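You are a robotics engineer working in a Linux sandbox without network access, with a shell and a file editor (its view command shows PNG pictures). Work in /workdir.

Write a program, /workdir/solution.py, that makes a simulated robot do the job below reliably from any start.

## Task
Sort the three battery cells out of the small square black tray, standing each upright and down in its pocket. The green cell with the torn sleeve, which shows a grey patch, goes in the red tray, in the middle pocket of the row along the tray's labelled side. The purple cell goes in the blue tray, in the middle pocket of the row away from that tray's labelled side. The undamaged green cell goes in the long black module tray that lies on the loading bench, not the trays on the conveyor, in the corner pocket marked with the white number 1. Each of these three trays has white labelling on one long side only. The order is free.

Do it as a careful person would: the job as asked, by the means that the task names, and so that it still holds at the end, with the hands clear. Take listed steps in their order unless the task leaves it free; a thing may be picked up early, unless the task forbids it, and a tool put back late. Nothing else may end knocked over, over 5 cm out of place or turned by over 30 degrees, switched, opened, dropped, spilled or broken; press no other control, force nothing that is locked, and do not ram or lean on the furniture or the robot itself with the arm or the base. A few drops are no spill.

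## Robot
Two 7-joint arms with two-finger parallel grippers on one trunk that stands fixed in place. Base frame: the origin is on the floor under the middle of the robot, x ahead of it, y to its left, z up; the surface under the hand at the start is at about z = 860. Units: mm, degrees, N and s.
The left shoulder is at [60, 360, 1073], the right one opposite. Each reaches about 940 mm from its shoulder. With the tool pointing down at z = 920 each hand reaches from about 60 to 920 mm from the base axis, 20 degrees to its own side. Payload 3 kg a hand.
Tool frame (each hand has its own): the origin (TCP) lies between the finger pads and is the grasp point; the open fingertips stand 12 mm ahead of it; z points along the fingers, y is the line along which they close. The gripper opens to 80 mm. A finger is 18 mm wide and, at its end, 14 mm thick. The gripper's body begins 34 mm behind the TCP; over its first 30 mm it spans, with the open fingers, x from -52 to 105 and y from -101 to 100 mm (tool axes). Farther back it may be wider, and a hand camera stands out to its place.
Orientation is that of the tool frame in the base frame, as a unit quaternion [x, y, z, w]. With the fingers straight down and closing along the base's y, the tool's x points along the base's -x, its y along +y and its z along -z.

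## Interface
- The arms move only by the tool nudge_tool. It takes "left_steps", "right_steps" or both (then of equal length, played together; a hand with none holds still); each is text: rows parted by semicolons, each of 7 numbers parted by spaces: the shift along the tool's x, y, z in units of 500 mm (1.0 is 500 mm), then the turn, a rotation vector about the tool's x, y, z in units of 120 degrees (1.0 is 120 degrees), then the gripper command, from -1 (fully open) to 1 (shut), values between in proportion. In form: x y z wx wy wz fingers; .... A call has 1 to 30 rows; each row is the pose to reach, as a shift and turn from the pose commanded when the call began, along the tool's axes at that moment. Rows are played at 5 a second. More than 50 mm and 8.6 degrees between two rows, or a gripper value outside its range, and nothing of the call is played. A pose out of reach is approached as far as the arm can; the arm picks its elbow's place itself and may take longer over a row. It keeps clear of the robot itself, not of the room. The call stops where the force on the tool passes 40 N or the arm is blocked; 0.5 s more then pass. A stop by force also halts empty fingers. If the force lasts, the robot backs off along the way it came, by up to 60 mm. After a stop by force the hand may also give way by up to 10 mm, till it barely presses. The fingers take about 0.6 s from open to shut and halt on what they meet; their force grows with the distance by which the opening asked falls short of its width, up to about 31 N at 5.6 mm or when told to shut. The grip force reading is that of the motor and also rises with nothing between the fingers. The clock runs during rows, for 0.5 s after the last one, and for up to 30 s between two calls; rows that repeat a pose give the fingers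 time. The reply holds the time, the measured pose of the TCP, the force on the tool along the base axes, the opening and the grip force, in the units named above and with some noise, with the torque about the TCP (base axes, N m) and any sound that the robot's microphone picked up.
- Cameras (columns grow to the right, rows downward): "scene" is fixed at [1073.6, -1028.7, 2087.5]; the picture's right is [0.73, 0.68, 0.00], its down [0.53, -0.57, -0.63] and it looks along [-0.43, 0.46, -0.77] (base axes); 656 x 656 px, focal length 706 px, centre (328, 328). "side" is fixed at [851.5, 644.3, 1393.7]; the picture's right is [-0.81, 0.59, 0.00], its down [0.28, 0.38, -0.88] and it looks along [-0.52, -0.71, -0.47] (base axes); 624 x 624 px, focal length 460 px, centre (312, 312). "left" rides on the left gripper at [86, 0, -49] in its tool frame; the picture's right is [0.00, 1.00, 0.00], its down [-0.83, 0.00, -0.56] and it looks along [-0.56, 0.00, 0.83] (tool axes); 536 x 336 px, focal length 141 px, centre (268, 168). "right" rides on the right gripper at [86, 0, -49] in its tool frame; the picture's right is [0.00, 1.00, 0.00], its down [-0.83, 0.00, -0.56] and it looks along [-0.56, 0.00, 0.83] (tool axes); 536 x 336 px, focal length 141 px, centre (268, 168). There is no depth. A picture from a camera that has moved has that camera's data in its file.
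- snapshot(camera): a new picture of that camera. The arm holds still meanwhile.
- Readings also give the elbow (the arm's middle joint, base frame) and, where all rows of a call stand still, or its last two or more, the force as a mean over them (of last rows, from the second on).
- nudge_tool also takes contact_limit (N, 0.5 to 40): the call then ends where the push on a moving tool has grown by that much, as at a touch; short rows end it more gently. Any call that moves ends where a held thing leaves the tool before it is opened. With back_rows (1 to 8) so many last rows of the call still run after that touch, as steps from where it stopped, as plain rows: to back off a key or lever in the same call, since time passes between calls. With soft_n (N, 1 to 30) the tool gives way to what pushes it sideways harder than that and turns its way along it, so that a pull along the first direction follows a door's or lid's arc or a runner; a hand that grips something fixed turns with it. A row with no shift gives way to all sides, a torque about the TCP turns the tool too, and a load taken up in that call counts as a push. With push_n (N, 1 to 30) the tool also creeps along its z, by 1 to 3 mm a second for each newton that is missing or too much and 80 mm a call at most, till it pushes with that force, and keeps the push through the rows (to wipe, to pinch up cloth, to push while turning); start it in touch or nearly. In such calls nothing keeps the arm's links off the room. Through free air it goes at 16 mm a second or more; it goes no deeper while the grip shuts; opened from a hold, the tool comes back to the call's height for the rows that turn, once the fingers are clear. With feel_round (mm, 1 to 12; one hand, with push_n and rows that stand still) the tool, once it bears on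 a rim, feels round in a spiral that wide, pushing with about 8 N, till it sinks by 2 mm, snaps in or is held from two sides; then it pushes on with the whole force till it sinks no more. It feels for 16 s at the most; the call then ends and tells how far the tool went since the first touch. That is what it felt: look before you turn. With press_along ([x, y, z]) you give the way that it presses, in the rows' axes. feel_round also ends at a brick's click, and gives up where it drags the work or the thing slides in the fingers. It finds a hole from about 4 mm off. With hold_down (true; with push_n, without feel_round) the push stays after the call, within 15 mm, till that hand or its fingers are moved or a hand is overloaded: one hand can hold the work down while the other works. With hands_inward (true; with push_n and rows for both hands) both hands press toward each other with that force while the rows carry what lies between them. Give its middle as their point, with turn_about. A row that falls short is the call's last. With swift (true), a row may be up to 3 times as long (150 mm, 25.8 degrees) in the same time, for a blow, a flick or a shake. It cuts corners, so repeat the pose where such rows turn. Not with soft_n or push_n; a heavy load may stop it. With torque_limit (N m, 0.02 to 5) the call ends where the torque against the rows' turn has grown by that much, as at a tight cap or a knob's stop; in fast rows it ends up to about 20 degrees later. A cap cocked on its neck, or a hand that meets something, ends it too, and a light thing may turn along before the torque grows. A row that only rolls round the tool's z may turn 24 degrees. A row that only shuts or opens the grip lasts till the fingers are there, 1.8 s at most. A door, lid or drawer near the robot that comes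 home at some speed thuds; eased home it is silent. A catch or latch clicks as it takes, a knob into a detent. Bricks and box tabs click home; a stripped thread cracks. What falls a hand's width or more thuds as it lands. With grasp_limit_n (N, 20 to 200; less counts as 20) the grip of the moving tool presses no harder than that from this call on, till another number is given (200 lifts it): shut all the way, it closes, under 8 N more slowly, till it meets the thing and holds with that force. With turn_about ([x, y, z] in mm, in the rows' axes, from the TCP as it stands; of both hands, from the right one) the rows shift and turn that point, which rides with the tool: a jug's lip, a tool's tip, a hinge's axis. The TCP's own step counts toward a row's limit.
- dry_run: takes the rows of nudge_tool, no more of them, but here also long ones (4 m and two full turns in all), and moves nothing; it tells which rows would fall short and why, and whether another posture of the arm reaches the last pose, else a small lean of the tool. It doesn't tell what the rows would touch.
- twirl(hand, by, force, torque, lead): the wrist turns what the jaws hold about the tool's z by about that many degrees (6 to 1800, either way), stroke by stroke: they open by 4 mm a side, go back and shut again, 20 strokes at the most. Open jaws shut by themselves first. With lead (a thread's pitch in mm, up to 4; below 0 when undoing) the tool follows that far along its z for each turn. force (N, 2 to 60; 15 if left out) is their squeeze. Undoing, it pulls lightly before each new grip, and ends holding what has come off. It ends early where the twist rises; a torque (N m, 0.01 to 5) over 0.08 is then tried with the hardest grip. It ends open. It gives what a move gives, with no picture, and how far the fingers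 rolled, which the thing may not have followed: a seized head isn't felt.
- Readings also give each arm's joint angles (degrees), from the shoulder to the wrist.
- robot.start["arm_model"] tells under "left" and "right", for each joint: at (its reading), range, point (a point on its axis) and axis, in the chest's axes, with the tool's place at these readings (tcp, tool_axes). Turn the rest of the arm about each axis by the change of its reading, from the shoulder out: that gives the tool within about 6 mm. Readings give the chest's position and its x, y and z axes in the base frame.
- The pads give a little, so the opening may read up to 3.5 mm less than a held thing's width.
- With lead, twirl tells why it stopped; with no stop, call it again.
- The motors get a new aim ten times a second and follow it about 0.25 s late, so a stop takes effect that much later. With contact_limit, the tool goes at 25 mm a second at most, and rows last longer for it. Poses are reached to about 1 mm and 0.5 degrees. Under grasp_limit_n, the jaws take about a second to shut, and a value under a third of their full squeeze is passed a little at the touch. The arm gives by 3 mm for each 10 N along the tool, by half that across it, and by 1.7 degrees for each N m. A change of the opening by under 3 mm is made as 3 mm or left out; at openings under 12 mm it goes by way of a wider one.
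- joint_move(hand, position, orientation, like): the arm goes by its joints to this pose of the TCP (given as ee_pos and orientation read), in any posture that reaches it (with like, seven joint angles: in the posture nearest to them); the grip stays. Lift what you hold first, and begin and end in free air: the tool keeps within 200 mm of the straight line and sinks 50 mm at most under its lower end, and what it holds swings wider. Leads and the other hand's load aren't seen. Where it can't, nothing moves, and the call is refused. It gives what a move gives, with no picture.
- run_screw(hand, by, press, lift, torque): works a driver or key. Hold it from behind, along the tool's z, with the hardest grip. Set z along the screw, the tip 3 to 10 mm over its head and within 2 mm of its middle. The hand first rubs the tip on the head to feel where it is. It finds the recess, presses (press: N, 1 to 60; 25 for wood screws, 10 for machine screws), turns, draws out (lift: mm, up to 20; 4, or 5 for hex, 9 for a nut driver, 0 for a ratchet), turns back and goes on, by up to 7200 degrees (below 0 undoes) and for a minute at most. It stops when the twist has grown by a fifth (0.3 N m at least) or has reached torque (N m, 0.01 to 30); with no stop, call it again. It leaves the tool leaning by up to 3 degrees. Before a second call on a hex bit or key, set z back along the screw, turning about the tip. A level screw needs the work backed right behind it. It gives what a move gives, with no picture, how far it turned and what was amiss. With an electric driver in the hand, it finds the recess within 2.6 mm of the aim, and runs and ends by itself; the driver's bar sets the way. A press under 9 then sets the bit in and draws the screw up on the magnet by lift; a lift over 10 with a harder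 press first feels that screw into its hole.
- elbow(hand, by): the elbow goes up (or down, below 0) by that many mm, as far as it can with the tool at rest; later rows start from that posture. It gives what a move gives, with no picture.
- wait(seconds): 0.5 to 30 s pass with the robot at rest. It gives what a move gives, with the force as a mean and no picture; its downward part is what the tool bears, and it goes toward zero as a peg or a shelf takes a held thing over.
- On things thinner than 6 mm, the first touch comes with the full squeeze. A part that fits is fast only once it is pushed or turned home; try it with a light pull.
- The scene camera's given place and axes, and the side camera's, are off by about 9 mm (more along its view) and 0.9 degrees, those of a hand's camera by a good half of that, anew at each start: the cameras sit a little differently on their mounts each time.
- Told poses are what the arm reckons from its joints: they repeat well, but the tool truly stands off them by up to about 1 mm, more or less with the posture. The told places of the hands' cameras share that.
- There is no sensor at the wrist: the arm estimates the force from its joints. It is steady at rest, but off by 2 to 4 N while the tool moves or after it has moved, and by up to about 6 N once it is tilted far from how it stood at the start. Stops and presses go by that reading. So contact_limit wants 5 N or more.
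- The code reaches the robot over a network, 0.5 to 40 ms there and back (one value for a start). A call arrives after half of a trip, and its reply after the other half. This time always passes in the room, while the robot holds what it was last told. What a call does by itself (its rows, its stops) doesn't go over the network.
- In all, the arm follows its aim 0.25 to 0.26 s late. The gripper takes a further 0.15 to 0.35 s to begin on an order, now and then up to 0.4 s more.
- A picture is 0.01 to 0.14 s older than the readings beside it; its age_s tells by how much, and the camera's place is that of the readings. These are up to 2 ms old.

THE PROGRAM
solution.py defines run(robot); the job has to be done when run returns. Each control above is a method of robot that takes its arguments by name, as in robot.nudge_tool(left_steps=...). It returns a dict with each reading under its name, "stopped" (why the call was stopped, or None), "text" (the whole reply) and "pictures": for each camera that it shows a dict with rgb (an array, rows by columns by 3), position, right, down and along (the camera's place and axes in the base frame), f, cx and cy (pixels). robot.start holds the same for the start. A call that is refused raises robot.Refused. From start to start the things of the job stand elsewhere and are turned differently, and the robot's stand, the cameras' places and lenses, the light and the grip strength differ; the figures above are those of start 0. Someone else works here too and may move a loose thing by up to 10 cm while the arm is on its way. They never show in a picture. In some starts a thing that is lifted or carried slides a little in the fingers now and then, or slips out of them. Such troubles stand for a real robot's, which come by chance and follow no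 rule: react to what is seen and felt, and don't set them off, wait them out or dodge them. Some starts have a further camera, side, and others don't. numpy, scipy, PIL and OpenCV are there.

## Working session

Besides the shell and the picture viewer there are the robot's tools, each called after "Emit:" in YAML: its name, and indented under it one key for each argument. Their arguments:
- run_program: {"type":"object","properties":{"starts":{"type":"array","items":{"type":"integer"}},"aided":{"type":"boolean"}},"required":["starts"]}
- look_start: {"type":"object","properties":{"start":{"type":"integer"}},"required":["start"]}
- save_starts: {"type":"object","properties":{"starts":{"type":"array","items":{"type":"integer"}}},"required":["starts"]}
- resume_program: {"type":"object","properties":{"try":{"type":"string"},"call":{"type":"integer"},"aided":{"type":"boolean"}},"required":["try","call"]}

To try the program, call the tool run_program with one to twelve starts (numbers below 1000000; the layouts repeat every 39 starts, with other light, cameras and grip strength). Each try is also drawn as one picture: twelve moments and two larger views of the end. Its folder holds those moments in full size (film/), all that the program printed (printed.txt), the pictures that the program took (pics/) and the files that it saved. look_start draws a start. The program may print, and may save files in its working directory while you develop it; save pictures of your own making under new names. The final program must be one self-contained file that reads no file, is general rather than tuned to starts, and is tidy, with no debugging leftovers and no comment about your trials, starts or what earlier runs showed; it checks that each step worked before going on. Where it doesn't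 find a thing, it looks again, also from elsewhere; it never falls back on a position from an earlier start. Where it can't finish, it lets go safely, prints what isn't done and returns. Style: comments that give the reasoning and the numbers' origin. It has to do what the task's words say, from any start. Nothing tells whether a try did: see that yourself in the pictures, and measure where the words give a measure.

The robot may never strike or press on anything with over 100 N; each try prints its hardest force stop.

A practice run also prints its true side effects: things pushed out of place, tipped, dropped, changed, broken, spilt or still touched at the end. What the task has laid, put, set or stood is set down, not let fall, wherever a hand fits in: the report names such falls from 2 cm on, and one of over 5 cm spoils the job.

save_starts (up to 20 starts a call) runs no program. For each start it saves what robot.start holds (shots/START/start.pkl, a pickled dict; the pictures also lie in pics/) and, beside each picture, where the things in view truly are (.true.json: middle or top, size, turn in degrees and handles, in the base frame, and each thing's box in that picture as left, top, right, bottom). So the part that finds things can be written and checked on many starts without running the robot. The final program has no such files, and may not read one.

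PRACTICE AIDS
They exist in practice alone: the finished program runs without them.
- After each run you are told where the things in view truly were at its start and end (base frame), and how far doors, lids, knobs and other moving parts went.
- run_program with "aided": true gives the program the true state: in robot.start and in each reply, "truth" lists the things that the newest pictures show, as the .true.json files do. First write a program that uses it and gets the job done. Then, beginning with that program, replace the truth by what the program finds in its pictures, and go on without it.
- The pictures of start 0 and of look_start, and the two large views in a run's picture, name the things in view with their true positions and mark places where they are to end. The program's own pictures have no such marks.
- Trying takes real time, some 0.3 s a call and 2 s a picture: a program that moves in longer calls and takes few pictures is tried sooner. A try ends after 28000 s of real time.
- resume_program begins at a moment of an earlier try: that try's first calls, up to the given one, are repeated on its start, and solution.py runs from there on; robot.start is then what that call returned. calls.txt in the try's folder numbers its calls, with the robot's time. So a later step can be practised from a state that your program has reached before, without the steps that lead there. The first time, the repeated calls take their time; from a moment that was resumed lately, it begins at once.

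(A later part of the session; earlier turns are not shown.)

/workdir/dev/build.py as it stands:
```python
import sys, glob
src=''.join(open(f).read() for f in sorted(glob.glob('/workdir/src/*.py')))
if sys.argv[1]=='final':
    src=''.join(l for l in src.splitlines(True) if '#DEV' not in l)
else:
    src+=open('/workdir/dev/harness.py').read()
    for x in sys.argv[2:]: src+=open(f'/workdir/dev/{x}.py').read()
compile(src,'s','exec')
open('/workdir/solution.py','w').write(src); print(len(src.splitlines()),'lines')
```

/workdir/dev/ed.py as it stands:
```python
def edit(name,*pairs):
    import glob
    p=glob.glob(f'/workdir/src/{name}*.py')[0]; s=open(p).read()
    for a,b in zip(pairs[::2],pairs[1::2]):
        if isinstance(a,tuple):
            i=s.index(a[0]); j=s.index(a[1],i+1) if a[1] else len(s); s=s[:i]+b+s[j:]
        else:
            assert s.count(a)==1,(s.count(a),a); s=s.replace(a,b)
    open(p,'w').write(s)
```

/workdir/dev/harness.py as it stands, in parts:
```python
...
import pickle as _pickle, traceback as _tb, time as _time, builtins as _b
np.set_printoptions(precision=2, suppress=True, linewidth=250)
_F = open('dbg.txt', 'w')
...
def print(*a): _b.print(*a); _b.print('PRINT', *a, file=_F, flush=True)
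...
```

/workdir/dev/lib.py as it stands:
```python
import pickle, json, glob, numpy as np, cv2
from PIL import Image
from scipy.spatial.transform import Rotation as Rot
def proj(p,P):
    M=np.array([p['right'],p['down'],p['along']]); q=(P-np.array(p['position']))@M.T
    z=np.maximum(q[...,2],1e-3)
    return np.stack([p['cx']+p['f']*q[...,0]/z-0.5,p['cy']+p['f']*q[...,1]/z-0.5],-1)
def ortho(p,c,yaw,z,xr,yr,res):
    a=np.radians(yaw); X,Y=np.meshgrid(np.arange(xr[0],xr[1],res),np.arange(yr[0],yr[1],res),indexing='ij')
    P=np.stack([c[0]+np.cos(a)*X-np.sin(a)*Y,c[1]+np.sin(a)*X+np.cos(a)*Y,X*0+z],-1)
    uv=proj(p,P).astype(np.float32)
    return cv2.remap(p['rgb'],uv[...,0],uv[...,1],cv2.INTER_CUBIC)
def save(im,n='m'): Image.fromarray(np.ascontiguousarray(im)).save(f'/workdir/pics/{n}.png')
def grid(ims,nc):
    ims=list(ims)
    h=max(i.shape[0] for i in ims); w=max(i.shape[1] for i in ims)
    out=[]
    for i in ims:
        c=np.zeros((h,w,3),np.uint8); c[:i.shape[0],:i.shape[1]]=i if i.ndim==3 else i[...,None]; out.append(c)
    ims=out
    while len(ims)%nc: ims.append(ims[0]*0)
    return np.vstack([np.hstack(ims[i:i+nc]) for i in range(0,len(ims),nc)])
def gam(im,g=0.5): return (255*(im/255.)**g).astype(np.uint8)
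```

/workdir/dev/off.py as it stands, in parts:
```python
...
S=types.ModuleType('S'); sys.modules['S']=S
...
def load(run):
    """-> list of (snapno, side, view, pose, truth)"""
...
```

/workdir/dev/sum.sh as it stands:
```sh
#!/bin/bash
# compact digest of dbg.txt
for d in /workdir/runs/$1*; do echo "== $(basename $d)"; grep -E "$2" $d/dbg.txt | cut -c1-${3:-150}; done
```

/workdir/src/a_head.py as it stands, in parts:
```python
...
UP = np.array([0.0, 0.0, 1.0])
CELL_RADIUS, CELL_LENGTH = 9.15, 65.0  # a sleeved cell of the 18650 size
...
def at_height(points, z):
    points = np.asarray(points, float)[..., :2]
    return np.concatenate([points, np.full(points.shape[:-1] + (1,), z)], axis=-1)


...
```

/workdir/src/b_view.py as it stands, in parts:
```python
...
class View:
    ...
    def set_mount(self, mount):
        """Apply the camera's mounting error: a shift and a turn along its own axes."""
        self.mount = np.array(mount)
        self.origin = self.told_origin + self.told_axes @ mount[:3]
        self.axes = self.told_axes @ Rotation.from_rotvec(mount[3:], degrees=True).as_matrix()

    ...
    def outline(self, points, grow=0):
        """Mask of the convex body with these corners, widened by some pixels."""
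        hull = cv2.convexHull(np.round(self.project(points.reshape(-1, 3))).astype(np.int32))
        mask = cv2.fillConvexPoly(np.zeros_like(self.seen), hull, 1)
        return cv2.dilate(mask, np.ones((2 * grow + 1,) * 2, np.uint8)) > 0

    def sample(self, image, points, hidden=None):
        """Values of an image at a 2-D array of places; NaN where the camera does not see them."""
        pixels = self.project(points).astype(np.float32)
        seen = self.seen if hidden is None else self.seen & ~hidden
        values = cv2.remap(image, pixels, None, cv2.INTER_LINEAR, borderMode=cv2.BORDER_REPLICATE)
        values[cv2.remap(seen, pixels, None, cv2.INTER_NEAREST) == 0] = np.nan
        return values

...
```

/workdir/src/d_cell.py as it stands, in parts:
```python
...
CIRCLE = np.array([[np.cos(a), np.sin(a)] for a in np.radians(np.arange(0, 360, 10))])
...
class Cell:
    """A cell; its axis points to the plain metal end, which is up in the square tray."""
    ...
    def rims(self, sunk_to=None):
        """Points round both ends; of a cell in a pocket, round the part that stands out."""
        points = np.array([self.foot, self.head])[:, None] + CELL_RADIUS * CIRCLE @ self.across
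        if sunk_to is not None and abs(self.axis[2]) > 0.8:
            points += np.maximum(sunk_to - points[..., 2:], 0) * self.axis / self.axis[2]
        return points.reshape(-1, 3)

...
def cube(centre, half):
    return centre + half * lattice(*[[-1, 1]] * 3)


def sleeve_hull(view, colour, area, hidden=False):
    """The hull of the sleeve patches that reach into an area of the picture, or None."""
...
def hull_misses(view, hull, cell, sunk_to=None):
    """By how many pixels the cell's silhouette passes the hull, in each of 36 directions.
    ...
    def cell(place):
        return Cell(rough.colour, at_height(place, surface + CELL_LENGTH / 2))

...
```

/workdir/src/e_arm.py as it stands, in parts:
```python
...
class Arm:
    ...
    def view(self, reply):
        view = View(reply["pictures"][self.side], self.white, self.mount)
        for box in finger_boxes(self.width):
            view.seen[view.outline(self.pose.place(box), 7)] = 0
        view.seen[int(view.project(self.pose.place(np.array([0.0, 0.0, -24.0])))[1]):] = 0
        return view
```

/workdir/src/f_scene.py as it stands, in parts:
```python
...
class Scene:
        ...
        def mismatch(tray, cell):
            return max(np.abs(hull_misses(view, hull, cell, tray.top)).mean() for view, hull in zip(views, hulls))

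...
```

```bash
cd /workdir/dev && python3 - <<'E'
from ed import edit
edit('d_',('    rims = cell.rims()\n    outward','    least, most, shown'),'''    sight = view.origin - cell.centre
    ahead = sight @ cell.axis
    sight -= ahead * cell.axis
    # Beside the end that shows, the side runs out in two horns that are too thin to be seen.
    near = CELL_LENGTH / 2 - min(0.7 * CELL_RADIUS * abs(ahead) / np.linalg.norm(sight), 18)
    far = -CELL_LENGTH / 2 if sunk_to is None else min(near, CELL_LENGTH / 2 - 10)
    round_it = CELL_RADIUS * CIRCLE @ cell.across
    facing = cell.centre + round_it[round_it @ sight > 0]
    sure = np.concatenate([facing + np.sign(ahead) * along * cell.axis for along in (near, far)])
''','''def standing_cells''','''def head_offset(views, cell):
    """By how much a standing cell's head is higher than thought: where its rim is the sharpest edge in all views."""
    rises = np.arange(-10.0, 25.0)
    heads = cell.head + rises[:, None, None] * UP
    steps = [np.subtract(*(view.sample(view.rgb, heads + at_height((CELL_RADIUS + side) * CIRCLE, 0.0))
                           for side in (-1.3, 1.3))) for view in views]
    return rises[np.argmax(np.nansum(np.sqrt(np.linalg.norm(steps, axis=-1)), axis=(0, 2)))]


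def standing_cells''')
E
cat > t10.py <<'E'
from off import *
import re
S.note=lambda *a:None
def mounts(run):
    L=[l for l in open(glob.glob(f'/workdir/runs/{run}')[0]+'/dbg.txt') if 'fit_tray' in l and len(l.split('[')[-1].split())>=9]
    f=lambda l:np.array([float(x) for x in l.split('[')[-1].strip(' ]\n').split()])[3:]
    return {'left':f(L[1]),'right':f(L[3])}
if __name__=='__main__':
  for run in sys.argv[1:]:
    V=load(run); M=mounts(run); res={}
    for v in V[3:]:
        v.set_mount(M[v.side])
        for n,col in(('torn','green'),('purple','purple'),('green','green')):
            t=v.T[n+' battery cell']; c=S.Cell(col,np.array(t['centre'])+[0,0,.5])
            if v.width<70 or t['tilt']>5 or np.linalg.norm((c.centre-v.pose.position)[:2])>20: continue
            top=886 if c.centre[2]<897.6 else 880
            h=S.sleeve_hull(v,col,v.outline(S.cube(c.centre,25)))
            f=lambda d:np.abs(S.hull_misses(v,h,S.Cell(col,c.centre+d),top)).mean()
            res.setdefault(n,[]).append('none' if h is None else f'{f(0):.1f}/{f([6,0,0]):.1f}/{S.head_offset([v],c):.0f}')
    for n in res: print(run,n,' '.join(res[n][:16]))
E
python3 t10.py 009_start6 010_start0 010_start2 010_start5
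```

```text
009_start6 torn 0.8/2.7/0 0.4/1.8/1 0.7/2.4/0 0.3/1.6/0 0.4/3.0/1 0.5/2.0/1 0.3/1.6/0
009_start6 purple 1.0/2.1/-3 1.4/2.6/0 1.1/2.4/1 0.5/1.4/1 0.5/1.8/0
009_start6 green 0.2/1.2/3 0.6/1.4/2 0.3/2.2/2 0.8/1.6/3 0.3/1.4/2
010_start0 torn 0.4/2.1/0 0.3/1.6/1 0.4/2.6/0 0.7/2.1/-1 0.5/2.4/1 1.0/2.7/-1 0.6/3.0/0 0.3/2.2/0 0.4/2.5/-1 0.2/1.5/-1 0.3/2.3/0 0.2/1.2/0 0.6/2.8/-1 0.1/1.8/-1 0.4/2.7/0 0.3/2.4/0
010_start0 purple 0.9/2.5/2 0.6/1.8/0 0.6/2.6/1 0.3/2.2/-1 0.1/1.7/-2
010_start0 green 0.4/2.4/0 0.5/2.2/0 0.6/3.1/0
010_start2 torn 0.3/1.8/0 0.7/2.9/-1 0.7/2.5/0 0.6/1.9/0 0.4/1.6/1
010_start2 purple 0.8/2.3/-1 0.5/1.8/0 0.6/2.2/0 0.2/1.8/-1 0.4/1.8/0
010_start2 green 0.2/2.0/2 0.6/1.3/1 0.3/1.9/2 0.4/1.7/-2 0.1/2.0/3
010_start5 torn 0.7/2.2/-2 0.6/1.6/1 1.0/1.9/0 0.7/2.2/-1 0.5/2.0/-1
010_start5 purple 0.9/2.3/-1 0.6/1.7/0 0.8/2.4/-1 0.5/2.2/-3 0.5/1.6/0
010_start5 green 0.5/2.5/0 0.1/2.0/3 0.3/2.2/1 0.6/3.1/0 0.3/2.0/0
```

```bash
cd /workdir/dev && python3 - <<'E'
from ed import edit
edit('f_',"if best and mismatch(*best) < 1.2 else None","if best and mismatch(*best) < 1.8 and abs(head_offset(views, best[1])) < 7 else None",
"round(mismatch(*best), 2)))","round(mismatch(*best), 2), head_offset(views, best[1])))")
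E
sed -i 's/np.set_printoptions(precision=2, suppress=True, linewidth=250)/np.set_printoptions(precision=2, suppress=True, linewidth=250, legacy="1.25")/' harness.py; python3 build.py dev
```

```text
1365 lines
```

Emit:
run_program:
  starts: [0,7,9,14,17,10]
  aided: true

```text
start 0: the program ran to its end; ended at 904 s after 827 calls; force stops 0; side effects: none; picture: runs/011_start0/film.png
truly, at the start (base frame, mm): torn battery cell middle [383.0, -23.0, 898.0], turned -179.0 degrees; reject tray middle front pocket top [350.0, 239.0, 864.0], turned -59.0 degrees; purple battery cell middle [528.0, -23.0, 898.0], turned 178.0 degrees; sample tray middle back pocket top [552.0, 256.0, 864.0], turned -138.0 degrees; green battery cell middle [373.0, -147.0, 898.0], turned 180.0 degrees; module tray front left corner pocket top [628.0, -875.0, 866.0], turned 21.0 degrees; sample tray middle [539.0, 244.0, 873.0], turned -138.0 degrees; spare tray middle [450.0, -85.0, 870.0], turned 180.0 degrees; reject tray middle [341.0, 254.0, 873.0], turned -59.0 degrees; tester contact pin middle [806.0, 355.0, 1026.0], slid to -0.0 (shut 0.0, open 4.0); tester contact lid middle [817.0, 355.0, 1004.0], turned to 100.0 degrees (shut 0.0, open 100.0); kitchen scale tare button middle [759.0, -395.0, 879.0], slid to -0.0 (shut 0.0, open 2.0)
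truly, at the end (base frame, mm): torn battery cell middle [435.0, 117.0, 869.0], turned 57.0 degrees; reject tray middle front pocket top [350.0, 239.0, 864.0], turned -59.0 degrees; purple battery cell middle [553.0, 256.0, 896.0], turned -176.0 degrees; sample tray middle back pocket top [552.0, 256.0, 864.0], turned -138.0 degrees; green battery cell middle [510.0, -292.0, 892.0], turned 139.0 degrees; module tray front left corner pocket top [628.0, -875.0, 866.0], turned 22.0 degrees; module tray middle [480.0, -681.0, 870.0], turned 22.0 degrees
truly, parts that move: tester contact pin slides from 0 (shut) to 4 (open) mm: -0 at the start, -0 to -0 on the way, -0 at the end; tester contact lid turns from 0 (shut) to 100 (open) degrees: 100 at the start, 100 to 100 on the way, 100 at the end; kitchen scale tare button slides from 0 (shut) to 2 (open) mm: -0 at the start, -0 to -0 on the way, -0 at the end; tester power switch turns from 0 (shut) to 90 (open) degrees: 0 at the start, 0 to 0 on the way, 0 at the end; charger start button slides from 0 (shut) to 4 (open) mm: -0 at the start, -0 to -0 on the way, -0 at the end; charger mode switch turns from -60 (shut) to 60 (open) degrees: 0 at the start, 0 to 0 on the way, 0 at the end; charger lid turns from 0 (shut) to 100 (open) degrees: 100 at the start, 100 to 100 on the way, 100 at the end; scan button slides from 0 (shut) to 4 (open) mm: -0 at the start, -0 to -0 on the way, -0 at the end
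torn green cell: the cell has left the fingers; looking again
Not done: the torn green cell: too many tries
The purple cell stands in its pocket of the blue tray.
undamaged green cell: the cell has left the fingers; looking again
undamaged green cell: the cell has left the fingers; looking again
undamaged green cell: the cell has left the fingers; looking again
undamaged green cell: the cell has left the fingers; looking again
undamaged green cell: the cell has left the fingers; looking again
Not done: the undamaged green cell: too many tries

start 7: the program ran to its end; ended at 51 s after 53 calls; force stops 0; side effects: none; picture: runs/011_start7/film.png
truly, at the start (base frame, mm): torn battery cell middle [434.0, 300.0, 898.0], turned -179.0 degrees; reject tray middle front pocket top [390.0, 599.0, 864.0], turned 51.0 degrees; purple battery cell middle [578.0, 299.0, 898.0], turned 178.0 degrees; sample tray middle back pocket top [669.0, 438.0, 864.0], turned -136.0 degrees; green battery cell middle [423.0, 176.0, 898.0], turned 180.0 degrees; module tray front left corner pocket top [570.0, -576.0, 866.0], turned 4.0 degrees; reject tray middle [378.0, 585.0, 873.0], turned 51.0 degrees; sample tray middle [656.0, 426.0, 873.0], turned -136.0 degrees; spare tray middle [500.0, 238.0, 870.0], turned 180.0 degrees; tester power switch middle [774.0, 651.0, 912.0], turned to 0.0 degrees (shut 0.0, open 90.0); tester contact lid middle [867.0, 555.0, 1004.0], turned to 100.0 degrees (shut 0.0, open 100.0)
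truly, at the end (base frame, mm): torn battery cell middle [434.0, 300.0, 898.0], turned -179.0 degrees; reject tray middle front pocket top [390.0, 599.0, 864.0], turned 51.0 degrees; purple battery cell middle [578.0, 299.0, 898.0], turned 178.0 degrees; sample tray middle back pocket top [669.0, 438.0, 864.0], turned -136.0 degrees; green battery cell middle [423.0, 176.0, 898.0], turned 180.0 degrees; module tray front left corner pocket top [570.0, -576.0, 866.0], turned 4.0 degrees; spare tray middle [500.0, 238.0, 870.0], turned 180.0 degrees; sample tray middle [656.0, 426.0, 873.0], turned -136.0 degrees; reject tray middle [378.0, 585.0, 873.0], turned 51.0 degrees
truly, parts that move: tester power switch turns from 0 (shut) to 90 (open) degrees: 0 at the start, 0 to 0 on the way, 0 at the end; tester contact lid turns from 0 (shut) to 100 (open) degrees: 100 at the start, 100 to 100 on the way, 100 at the end
No cell is sorted: there is no room or reach to look

start 9: the program ran to its end; ended at 87 s after 80 calls; force stops 0; side effects: none; picture: runs/011_start9/film.png
truly, at the start (base frame, mm): torn battery cell middle [411.0, -38.0, 898.0], turned -179.0 degrees; reject tray middle front pocket top [399.0, 207.0, 864.0], turned 109.0 degrees; purple battery cell middle [556.0, -38.0, 898.0], turned 178.0 degrees; sample tray middle back pocket top [628.0, 291.0, 864.0], turned 143.0 degrees; green battery cell middle [401.0, -162.0, 898.0], turned 180.0 degrees; module tray front left corner pocket top [485.0, -733.0, 866.0], turned -14.0 degrees; module tray middle [478.0, -489.0, 870.0], turned -14.0 degrees; reject tray middle [405.0, 190.0, 873.0], turned 109.0 degrees; spare tray middle [478.0, -100.0, 870.0],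 turned 180.0 degrees; sample tray middle [614.0, 302.0, 873.0], turned 143.0 degrees
truly, at the end (base frame, mm): torn battery cell middle [411.0, -38.0, 898.0], turned -179.0 degrees; reject tray middle front pocket top [399.0, 207.0, 864.0], turned 109.0 degrees; purple battery cell middle [556.0, -38.0, 898.0], turned 178.0 degrees; sample tray middle back pocket top [628.0, 291.0, 864.0], turned 143.0 degrees; green battery cell middle [401.0, -162.0, 898.0], turned 180.0 degrees; module tray front left corner pocket top [485.0, -733.0, 866.0], turned -14.0 degrees; spare tray middle [478.0, -100.0, 870.0], turned 180.0 degrees; reject tray middle [405.0, 190.0, 873.0], turned 109.0 degrees; module tray middle [478.0, -489.0, 870.0], turned -14.0 degrees; sample tray middle [614.0, 302.0, 873.0], turned 143.0 degrees
No cell is sorted: the square tray is not where it was

start 14: the program ran to its end; ended at 74 s after 64 calls; force stops 0; side effects: none; picture: runs/011_start14/film.png
truly, at the start (base frame, mm): torn battery cell middle [647.0, -38.0, 898.0], turned -179.0 degrees; reject tray middle front pocket top [522.0, 59.0, 864.0], turned 20.0 degrees; purple battery cell middle [791.0, -39.0, 898.0], turned 178.0 degrees; sample tray middle back pocket top [770.0, 390.0, 864.0], turned -93.0 degrees; green battery cell middle [636.0, -162.0, 898.0], turned 180.0 degrees; module tray front left corner pocket top [539.0, -327.0, 866.0], turned -171.0 degrees; spare tray middle [714.0, -100.0, 870.0], turned 180.0 degrees; reject tray middle [505.0, 53.0, 873.0], turned 20.0 degrees; sample tray middle [769.0, 372.0, 873.0], turned -93.0 degrees; module tray middle [642.0, -548.0, 870.0], turned -171.0 degrees
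truly, at the end (base frame, mm): torn battery cell middle [647.0, -38.0, 898.0], turned -179.0 degrees; reject tray middle front pocket top [522.0, 59.0, 864.0], turned 20.0 degrees; purple battery cell middle [791.0, -39.0, 898.0], turned 178.0 degrees; sample tray middle back pocket top [770.0, 390.0, 864.0], turned -93.0 degrees; green battery cell middle [636.0, -162.0, 898.0], turned 180.0 degrees; module tray front left corner pocket top [539.0, -327.0, 866.0], turned -171.0 degrees; spare tray middle [714.0, -100.0, 870.0], turned 180.0 degrees; reject tray middle [505.0, 53.0, 873.0], turned 20.0 degrees
No cell is sorted: the square tray is not where it was

start 17: the program ran to its end; ended at 258 s after 225 calls; force stops 0; side effects: none; picture: runs/011_start17/film.png
truly, at the start (base frame, mm): torn battery cell middle [519.0, 62.0, 898.0], turned -179.0 degrees; reject tray middle front pocket top [493.0, 352.0, 864.0], turned 48.0 degrees; purple battery cell middle [663.0, 61.0, 898.0], turned 178.0 degrees; sample tray middle back pocket top [806.0, 65.0, 864.0], turned -89.0 degrees; green battery cell middle [508.0, -62.0, 898.0], turned 180.0 degrees; module tray front left corner pocket top [673.0, -387.0, 866.0], turned 139.0 degrees; reject tray middle [481.0, 339.0, 873.0], turned 48.0 degrees; spare tray middle [585.0, 0.0, 870.0], turned 180.0 degrees; kitchen scale tare button middle [859.0, -345.0, 879.0], slid to -0.0 (shut 0.0, open 2.0); kitchen scale middle [945.0, -290.0, 869.0], turned -90.0 degrees; sample tray middle [806.0, 47.0, 873.0], turned -89.0 degrees; tester contact pin middle [906.0, 405.0, 1026.0], slid to -0.0 (shut 0.0, open 4.0)
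truly, at the end (base frame, mm): torn battery cell middle [494.0, 352.0, 896.0], turned -179.0 degrees; reject tray middle front pocket top [494.0, 352.0, 864.0], turned 48.0 degrees; purple battery cell middle [806.0, 66.0, 896.0], turned 178.0 degrees; sample tray middle back pocket top [806.0, 66.0, 864.0], turned -89.0 degrees; green battery cell middle [673.0, -387.0, 898.0], turned -180.0 degrees; module tray front left corner pocket top [673.0, -387.0, 866.0], turned 139.0 degrees; module tray middle [569.0, -608.0, 870.0], turned 139.0 degrees; reject tray middle [482.0, 339.0, 873.0], turned 48.0 degrees
truly, parts that move: kitchen scale tare button slides from 0 (shut) to 2 (open) mm: -0 at the start, -0 to -0 on the way, -0 at the end; tester contact pin slides from 0 (shut) to 4 (open) mm: -0 at the start, -0 to -0 on the way, -0 at the end; tester power switch turns from 0 (shut) to 90 (open) degrees: 0 at the start, 0 to 0 on the way, 0 at the end; tester contact lid turns from 0 (shut) to 100 (open) degrees: 100 at the start, 100 to 100 on the way, 100 at the end; scan button slides from 0 (shut) to 4 (open) mm: -0 at the start, -0 to -0 on the way, -0 at the end
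The torn green cell stands in its pocket of the red tray.
purple cell: the left arm has fallen short; looking again
purple cell: the left arm has fallen short; looking again
The purple cell stands in its pocket of the blue tray.
The undamaged green cell stands in its pocket of the module tray.

start 10: the program ran to its end; ended at 95 s after 82 calls; force stops 0; side effects: none; picture: runs/011_start10/film.png
truly, at the start (base frame, mm): torn battery cell middle [436.0, 112.0, 898.0], turned -179.0 degrees; reject tray middle front pocket top [527.0, 416.0, 864.0], turned -168.0 degrees; purple battery cell middle [580.0, 111.0, 898.0], turned 178.0 degrees; sample tray middle back pocket top [755.0, 213.0, 864.0], turned -89.0 degrees; green battery cell middle [425.0, -12.0, 898.0], turned 180.0 degrees; module tray front left corner pocket top [623.0, -587.0, 866.0], turned 7.0 degrees; module tray middle [528.0, -362.0, 870.0], turned 7.0 degrees; spare tray middle [502.0, 50.0, 870.0], turned 180.0 degrees; kitchen scale tare button middle [759.0, -295.0, 879.0], slid to -0.0 (shut 0.0, open 2.0); reject tray middle [544.0, 420.0, 873.0], turned -168.0 degrees; sample tray middle [755.0, 195.0, 873.0], turned -89.0 degrees; kitchen scale middle [845.0, -240.0, 869.0], turned -90.0 degrees
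truly, at the end (base frame, mm): torn battery cell middle [436.0, 112.0, 898.0], turned -179.0 degrees; reject tray middle front pocket top [527.0, 416.0, 864.0], turned -168.0 degrees; purple battery cell middle [580.0, 111.0, 898.0], turned 178.0 degrees; sample tray middle back pocket top [755.0, 213.0, 864.0], turned -89.0 degrees; green battery cell middle [425.0, -12.0, 898.0], turned 180.0 degrees; module tray front left corner pocket top [623.0, -587.0, 866.0], turned 7.0 degrees; spare tray middle [502.0, 50.0, 870.0], turned 180.0 degrees; sample tray middle [755.0, 195.0, 873.0], turned -89.0 degrees; reject tray middle [544.0, 420.0, 873.0], turned -168.0 degrees; module tray middle [528.0, -362.0, 870.0], turned 7.0 degrees; charger start button middle [705.0, -766.0, 904.0], slid to -0.0 (shut 0.0, open 4.0); kitchen scale tare button middle [759.0, -295.0, 879.0], slid to -0.0 (shut 0.0, open 2.0)
truly, parts that move: kitchen scale tare button slides from 0 (shut) to 2 (open) mm: -0 at the start, -0 to -0 on the way, -0 at the end; tester power switch turns from 0 (shut) to 90 (open) degrees: 0 at the start, 0 to 0 on the way, 0 at the end; charger start button slides from 0 (shut) to 4 (open) mm: -0 at the start, -0 to -0 on the way, -0 at the end; tester contact lid turns from 0 (shut) to 100 (open) degrees: 100 at the start, 100 to 100 on the way, 100 at the end
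No cell is sorted: the square tray is not where it was
```

```bash
cd /workdir; for s in 9 14 10; do dev/sum.sh 011_start$s 'fit_tray' 110 | awk 'NR<2||NR>2'; done; tail -12 runs/011_start7/dbg.txt | cut -c1-250; grep -B8 -m1 'PRINT purple' runs/011_start17/dbg.txt | cut -c1-200; grep -m1 'fall short' runs/011_start7/dbg.txt >/dev/null; python3 - <<'E'
import pickle
log=pickle.load(open('/workdir/runs/011_start7/log.pkl','rb'))
print(log[-1][2]['text'])
E
```

```text
== 011_start9
    fit_tray red tray 0.15 [6, 6, 6, 6] [ 0.   -0.02  0.01 -1.55 -2.72  4.98  0.06 -0.39 -0.14]
    fit_tray square tray 7.24 [21, 21, 20, 23] [ 4.92  5.96 -0.26  1.42  7.6  10.73  0.41  0.4   0.13]
    fit_tray red tray 0.17 [6, 6, 6, 6] [ 0.26  4.57 -0.01  2.18  3.6   3.71  0.13  0.05  0.03]
    fit_tray red tray 0.17 [6, 6, 6, 6] [ 0.01 -0.    0.01  2.17  3.6   3.74  0.13  0.05  0.03]
    fit_tray square tray 7.4 [24, 21] [ 0.39  0.48 -0.08]
    fit_tray square tray 7.35 [24, 23] [ 0.3  -1.02 -0.36]
    fit_tray square tray 7.42 [23, 20] [ 0.49 -0.59 -0.02]
== 011_start14
    fit_tray red tray 0.12 [6, 6, 6, 6] [-0.    0.    0.    1.   -3.73 -0.34  0.13 -0.13 -0.08]
    fit_tray red tray 0.24 [6, 4, 6, 4] [10.01  9.58  0.76  1.13  6.59 21.46 -0.08 -0.23 -0.13]
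    fit_tray red tray 0.23 [6, 6, 6, 6] [-0.15 -0.08 -0.12  1.13  6.24 21.3  -0.14 -0.21 -0.12]
    fit_tray square tray 7.04 [20, 22] [ 0.48 -0.3  -0.63]
    fit_tray square tray 7.41 [23, 21] [ 0.72 -1.19  1.17]
    fit_tray square tray 6.96 [22, 19] [-0.6   0.46 -1.92]
== 011_start10
    fit_tray red tray 0.18 [6, 6, 6, 6] [ 0.   -0.01  0.    1.33  3.18  1.57  0.5  -0.04 -0.03]
    fit_tray square tray 7.21 [22, 28, 21, 19] [ 5.57  3.4   0.42 -0.09  8.24  9.21  0.77 -0.   -0.01]
    fit_tray blue tray 0.16 [6, 6, 2, 4] [ 7.92  5.29  0.13  0.42  4.08 -0.79 -0.28 -0.03 -0.02]
    fit_tray blue tray 0.13 [6, 6, 2, 4] [ 0.08  0.06 -0.    0.37  4.07 -0.91 -0.29 -0.02 -0.02]
    fit_tray square tray 7.95 [25, 21] [-0.11 -2.32 -0.42]
    fit_tray square tray 7.61 [21, 26] [ 1.28 -0.85  0.81]
    fit_tray square tray 7.65 [24, 26] [ 0.12 -0.92  0.21]
    option look 539.6 right [ 631.95  400.04 1045.  ] 0 0
49 dry right hand would fall short: row 1, 2, 3, 4 (row 1: the arm is stretched; short by 18.0 mm and 6.0 degrees; no clear posture reaches the last pose from here)
    option look 550.9 right [ 631.95  400.04 1090.  ] 0 0
50 dry right hand would fall short: row 1, 2, 3, 4 (row 1: the arm is stretched; short by 23.0 mm and 7.0 degrees; no clear posture reaches the last pose from here)
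    option look 649.6 right [ 656.  432. 1045.] 0 0
51 dry right hand would fall short: row 1, 2, 3, 4 (row 1: the arm is stretched; short by 32.0 mm and 10.0 degrees; no clear posture reaches the last pose from here)
    option look 649.6 right [ 656.  432. 1045.] 0 0
52 dry right hand would fall short: row 1, 2, 3, 4 (row 1: the arm is stretched; short by 32.0 mm and 10.0 degrees; no clear posture reaches the last pose from here)
    option look 660.9 right [ 656.  432. 1090.] 0 0
53 dry right hand would fall short: row 1, 2, 3, 4 (row 1: the arm is stretched; short by 36.0 mm and 10.0 degrees; no clear posture reaches the last pose from here)
PRINT No cell is sorted: there is no room or reach to look
    cpu 4.388913519
    TRUE sample tray middle back pocket [806.0, 66.0, 864.0]
    TRUE sample tray [807.0, 48.0, 873.0] -89.0 0
157 SNAP 36 left
    held fit 0.3 0.59
    hold [-0.33  0.   43.9 ] [-0.07 -0.32 43.57] -0.5
158 L 2 t 178.9 [805.9, 66.1, 908.2] F [-0.5, -1.3, 0.5] w 43.6 0.1  
    TRUE purple battery cell [806.0, 66.0, 896.0] 178.0 0
159 L 5 t 180.6 [804.0, 67.0, 981.7] F [-0.3, -1.0, 0.6] w 43.6 0.1  
PRINT purple cell: the left arm has fallen short; looking again
right hand would fall short: row 1, 2, 3, 4 (row 1: the arm is stretched; short by 36.0 mm and 10.0 degrees; no clear posture reaches the last pose from here)
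```

```bash
cd /workdir && sed -n '/PRINT torn/,$p' runs/011_start0/dbg.txt | grep -E 'TRUE (torn|green)|cell fit|ring|PRINT|option (grasp|put)' | awk '/TRUE/{last=$0;next} /cell fit|PRINT/{if(last)print last; last=""} /option/{o=$0; k=$2; if(pk&&pk!=k)print po; po=o; pk=k; next} {if(po)print po; po="";pk=""; print}' | tr -s ' ' | sed 's/battery cell//; s/green cell//' | cut -c1-120 | head -90
```

```text
PRINT torn : the cell has left the fingers; looking again
 cell fit [338.9 119.84 872.67] [0.55 0.78 0.29] 0.72 -5.5
 cell fit [341.04 118.01 866.21] [-0.68 -0.73 0.01] 0.45 -3.0
 ring [0.38 0.38 0.38 0.39 0.43 0.47 0.49 0.51 0.53 0.55 0.57 0.58]
 option grasp the cell 388.4 left [355.44 134.75 876.08] 84 -10
 TRUE torn  [413.0, 112.0, 869.0] 55.0 90
 option put the cell down 8.3 left [432. 102.04 876.77] 0 -9
 cell fit [413.13 112. 868.26] [-0.81 0.57 0.08] 0.31 -3.3
 ring [0.46 0.46 0.47 0.49 0.52 0.57 0.59 0.61 0.64 0.66 0.64 0.61]
 option grasp the cell 380.0 left [430.68 99.73 876.78] 0 -10
 TRUE torn  [412.0, 114.0, 869.0] 55.0 90
 option put the cell down 3.6 left [431.31 102.91 876.39] 0 -11
 cell fit [411.86 112.89 867.82] [ 0.81 -0.57 -0.09] 0.38 -4.1
 ring [0.48 0.47 0.46 0.47 0.5 0.54 0.56 0.57 0.6 0.63 0.65 0.64]
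 option grasp the cell 380.0 left [430.27 99.89 872.82] 0 0
 TRUE torn  [412.0, 118.0, 869.0] 55.0 90
 option put the cell down 3.6 left [430.54 103.55 876. ] 0 -3
 cell fit [411.99 117.18 868.93] [ 0.81 -0.57 -0.11] 0.4 -3.6
 ring [0.47 0.46 0.46 0.46 0.5 0.53 0.56 0.58 0.61 0.64 0.63 0.61]
 option grasp the cell 380.1 left [429.6 104.79 877.08] -1 -10
 TRUE torn  [414.0, 115.0, 869.0] 56.0 90
 option put the cell down 3.6 left [431.16 102.89 877.28] 0 -12
 cell fit [413.64 114.85 868.62] [-0.82 0.57 0.12] 0.43 -4.1
 ring [0.48 0.47 0.47 0.47 0.49 0.53 0.57 0.59 0.61 0.64 0.66 0.64]
 option grasp the cell 380.0 left [432.28 101.96 873.01] 0 0
 TRUE torn  [411.0, 117.0, 869.0] 55.0 90
 option put the cell down 3.5 left [430.61 103.23 875.34] 0 -2
 cell fit [411.43 116.2 867.68] [-0.82 0.56 0.09] 0.42 -4.2
 ring [0.5 0.5 0.5 0.52 0.54 0.58 0.61 0.63 0.66 0.69 0.7 0.68]
 option grasp the cell 380.0 left [429.99 103.43 872.7 ] 0 0
 TRUE torn  [411.0, 117.0, 869.0] 55.0 90
 option put the cell down 3.4 left [429.99 103.53 875.84] 0 -5
 cell fit [411.05 116.35 868.54] [-0.81 0.57 0.11] 0.41 -4.1
 ring [0.51 0.51 0.5 0.51 0.54 0.58 0.61 0.63 0.66 0.69 0.7 0.68]
 option grasp the cell 380.1 left [429.52 103.24 872.98] -1 0
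 TRUE torn  [412.0, 117.0, 869.0] 55.0 90
 option put the cell down 3.4 left [430.09 103.91 876.04] 0 -3
 cell fit [411.89 116.19 868.48] [ 0.82 -0.56 -0.1 ] 0.37 -3.9
 ring [0.48 0.47 0.47 0.49 0.52 0.55 0.58 0.6 0.62 0.65 0.65 0.63]
 option grasp the cell 380.0 left [429.63 104.15 877.02] 0 -10
 TRUE torn  [413.0, 115.0, 869.0] 55.0 90
 option put the cell down 3.5 left [430.46 102.83 876.54] 0 -11
 cell fit [412.84 115. 869.07] [-0.81 0.57 0.12] 0.36 -3.7
 ring [0.44 0.44 0.44 0.45 0.47 0.51 0.54 0.56 0.59 0.61 0.63 0.61]
 option grasp the cell 380.0 left [430.49 102.7 877.12] 0 -10
 TRUE torn  [416.0, 114.0, 869.0] 55.0 90
 option put the cell down 3.5 left [432.65 102.21 876.71] 0 -10
 cell fit [415.44 112.81 867.91] [-0.81 0.57 0.11] 0.34 -4.7
 ring [0.47 0.47 0.47 0.5 0.53 0.56 0.58 0.6 0.63 0.66 0.65 0.62]
 option grasp the cell 380.0 left [433.98 99.8 872.41] 0 0
 TRUE torn  [436.0, 117.0, 869.0] 57.0 90
 option put the cell down 3.4 left [455.39 103.41 875.95] 0 -4
 cell fit [436.08 116.17 867.76] [-0.84 0.54 0.09] 0.42 -4.1
 ring [0.45 0.45 0.44 0.45 0.48 0.51 0.53 0.56 0.58 0.61 0.63 0.61]
 option grasp the cell 380.0 left [455.08 104.04 872.75] 0 0
 TRUE torn  [435.0, 117.0, 869.0] 57.0 90
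 option put the cell down 2.0 left [454.39 104.52 875.46] 0 -3
PRINT Not done: the torn : too many tries
 option grasp the cell 0.0 left [527.17 -23.5 910. ] 0 0
PRINT The purple cell stands in its pocket of the blue tray.
 TRUE green  [622.0, -835.0, 889.0] -164.0 90
 option grasp the cell 0.0 right [ 371.8 -147.79 910. ] 0 0
PRINT undamaged : the cell has left the fingers; looking again
 cell fit [ 622.04 -835.05 886.47] [-0.27 0.96 -0.05] 0.32 -4.2
 ring [0.52 0.52 0.52 0.52 0.51 0.54 0.63 0.78 0.93 0.98 0.98 0.91]
 option grasp the cell 563.5 right [ 616.04 -813.55 892.34] -35 0
 TRUE green  [556.0, -340.0, 869.0] -88.0 90
 option put the cell down 33.3 right [ 534.22 -340.88 875.9 ] 0 2
 cell fit [ 555.49 -340.67 869.17] [ 0.99 0.04 -0.11] 0.39 -3.6
 ring [0.77 0.75 0.7 0.66 0.67 0.71 0.73 0.73 0.7 0.66 0.62 0.57]
 option grasp the cell 200.0 right [ 533.32 -341.57 882.2 ] 0 -10
 TRUE green  [577.0, -339.0, 869.0] -87.0 90
 option put the cell down 1.3 right [ 552.6 -340.42 875.74] 0 -13
 cell fit [ 576.12 -339.79 867.84] [ 0.99 0.06 -0.1 ] 0.3 -4.5
 ring [0.73 0.73 0.72 0.72 0.7 0.67 0.67 0.72 0.77 0.78 0.74 0.64]
 TRUE green  [575.0, -339.0, 870.0] -89.0 88
 option grasp the cell 380.1 right [ 598.67 -338.51 872.62] 1 0
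PRINT undamaged : the cell has left the fingers; looking again
 TRUE green  [574.0, -337.0, 869.0] -87.0 90
 cell fit [ 573.5 -337.81 867.33] [ 0.99 0.07 -0.11] 0.48 -5.3
 ring [0.71 0.71 0.72 0.71 0.7 0.66 0.67 0.74 0.8 0.81 0.76 0.66]
 option grasp the cell 380.1 right [ 574.26 -337.76 874.29] 1 -10
 TRUE green  [558.0, -340.0, 869.0] -88.0 90
 option put the cell down 1.1 right [ 558.19 -339.44 876.53] 0 -9
 cell fit [ 557.02 -340.85 868.12] [ 0.99 0.04 -0.1 ] 0.36 -4.3
 ring [0.68 0.68 0.69 0.69 0.66 0.64 0.66 0.73 0.79 0.79 0.74 0.63]
 option grasp the cell 380.0 right [ 579.6 -339.96 872.83] 0 0
 TRUE green  [558.0, -340.0, 869.0] -88.0 90
 option put the cell down 0.2 right [ 581.76 -337.97 875.94] 0 -3
 cell fit [ 557.75 -340.83 867.87] [-0.99 -0.04 0.11] 0.35 -4.6
```

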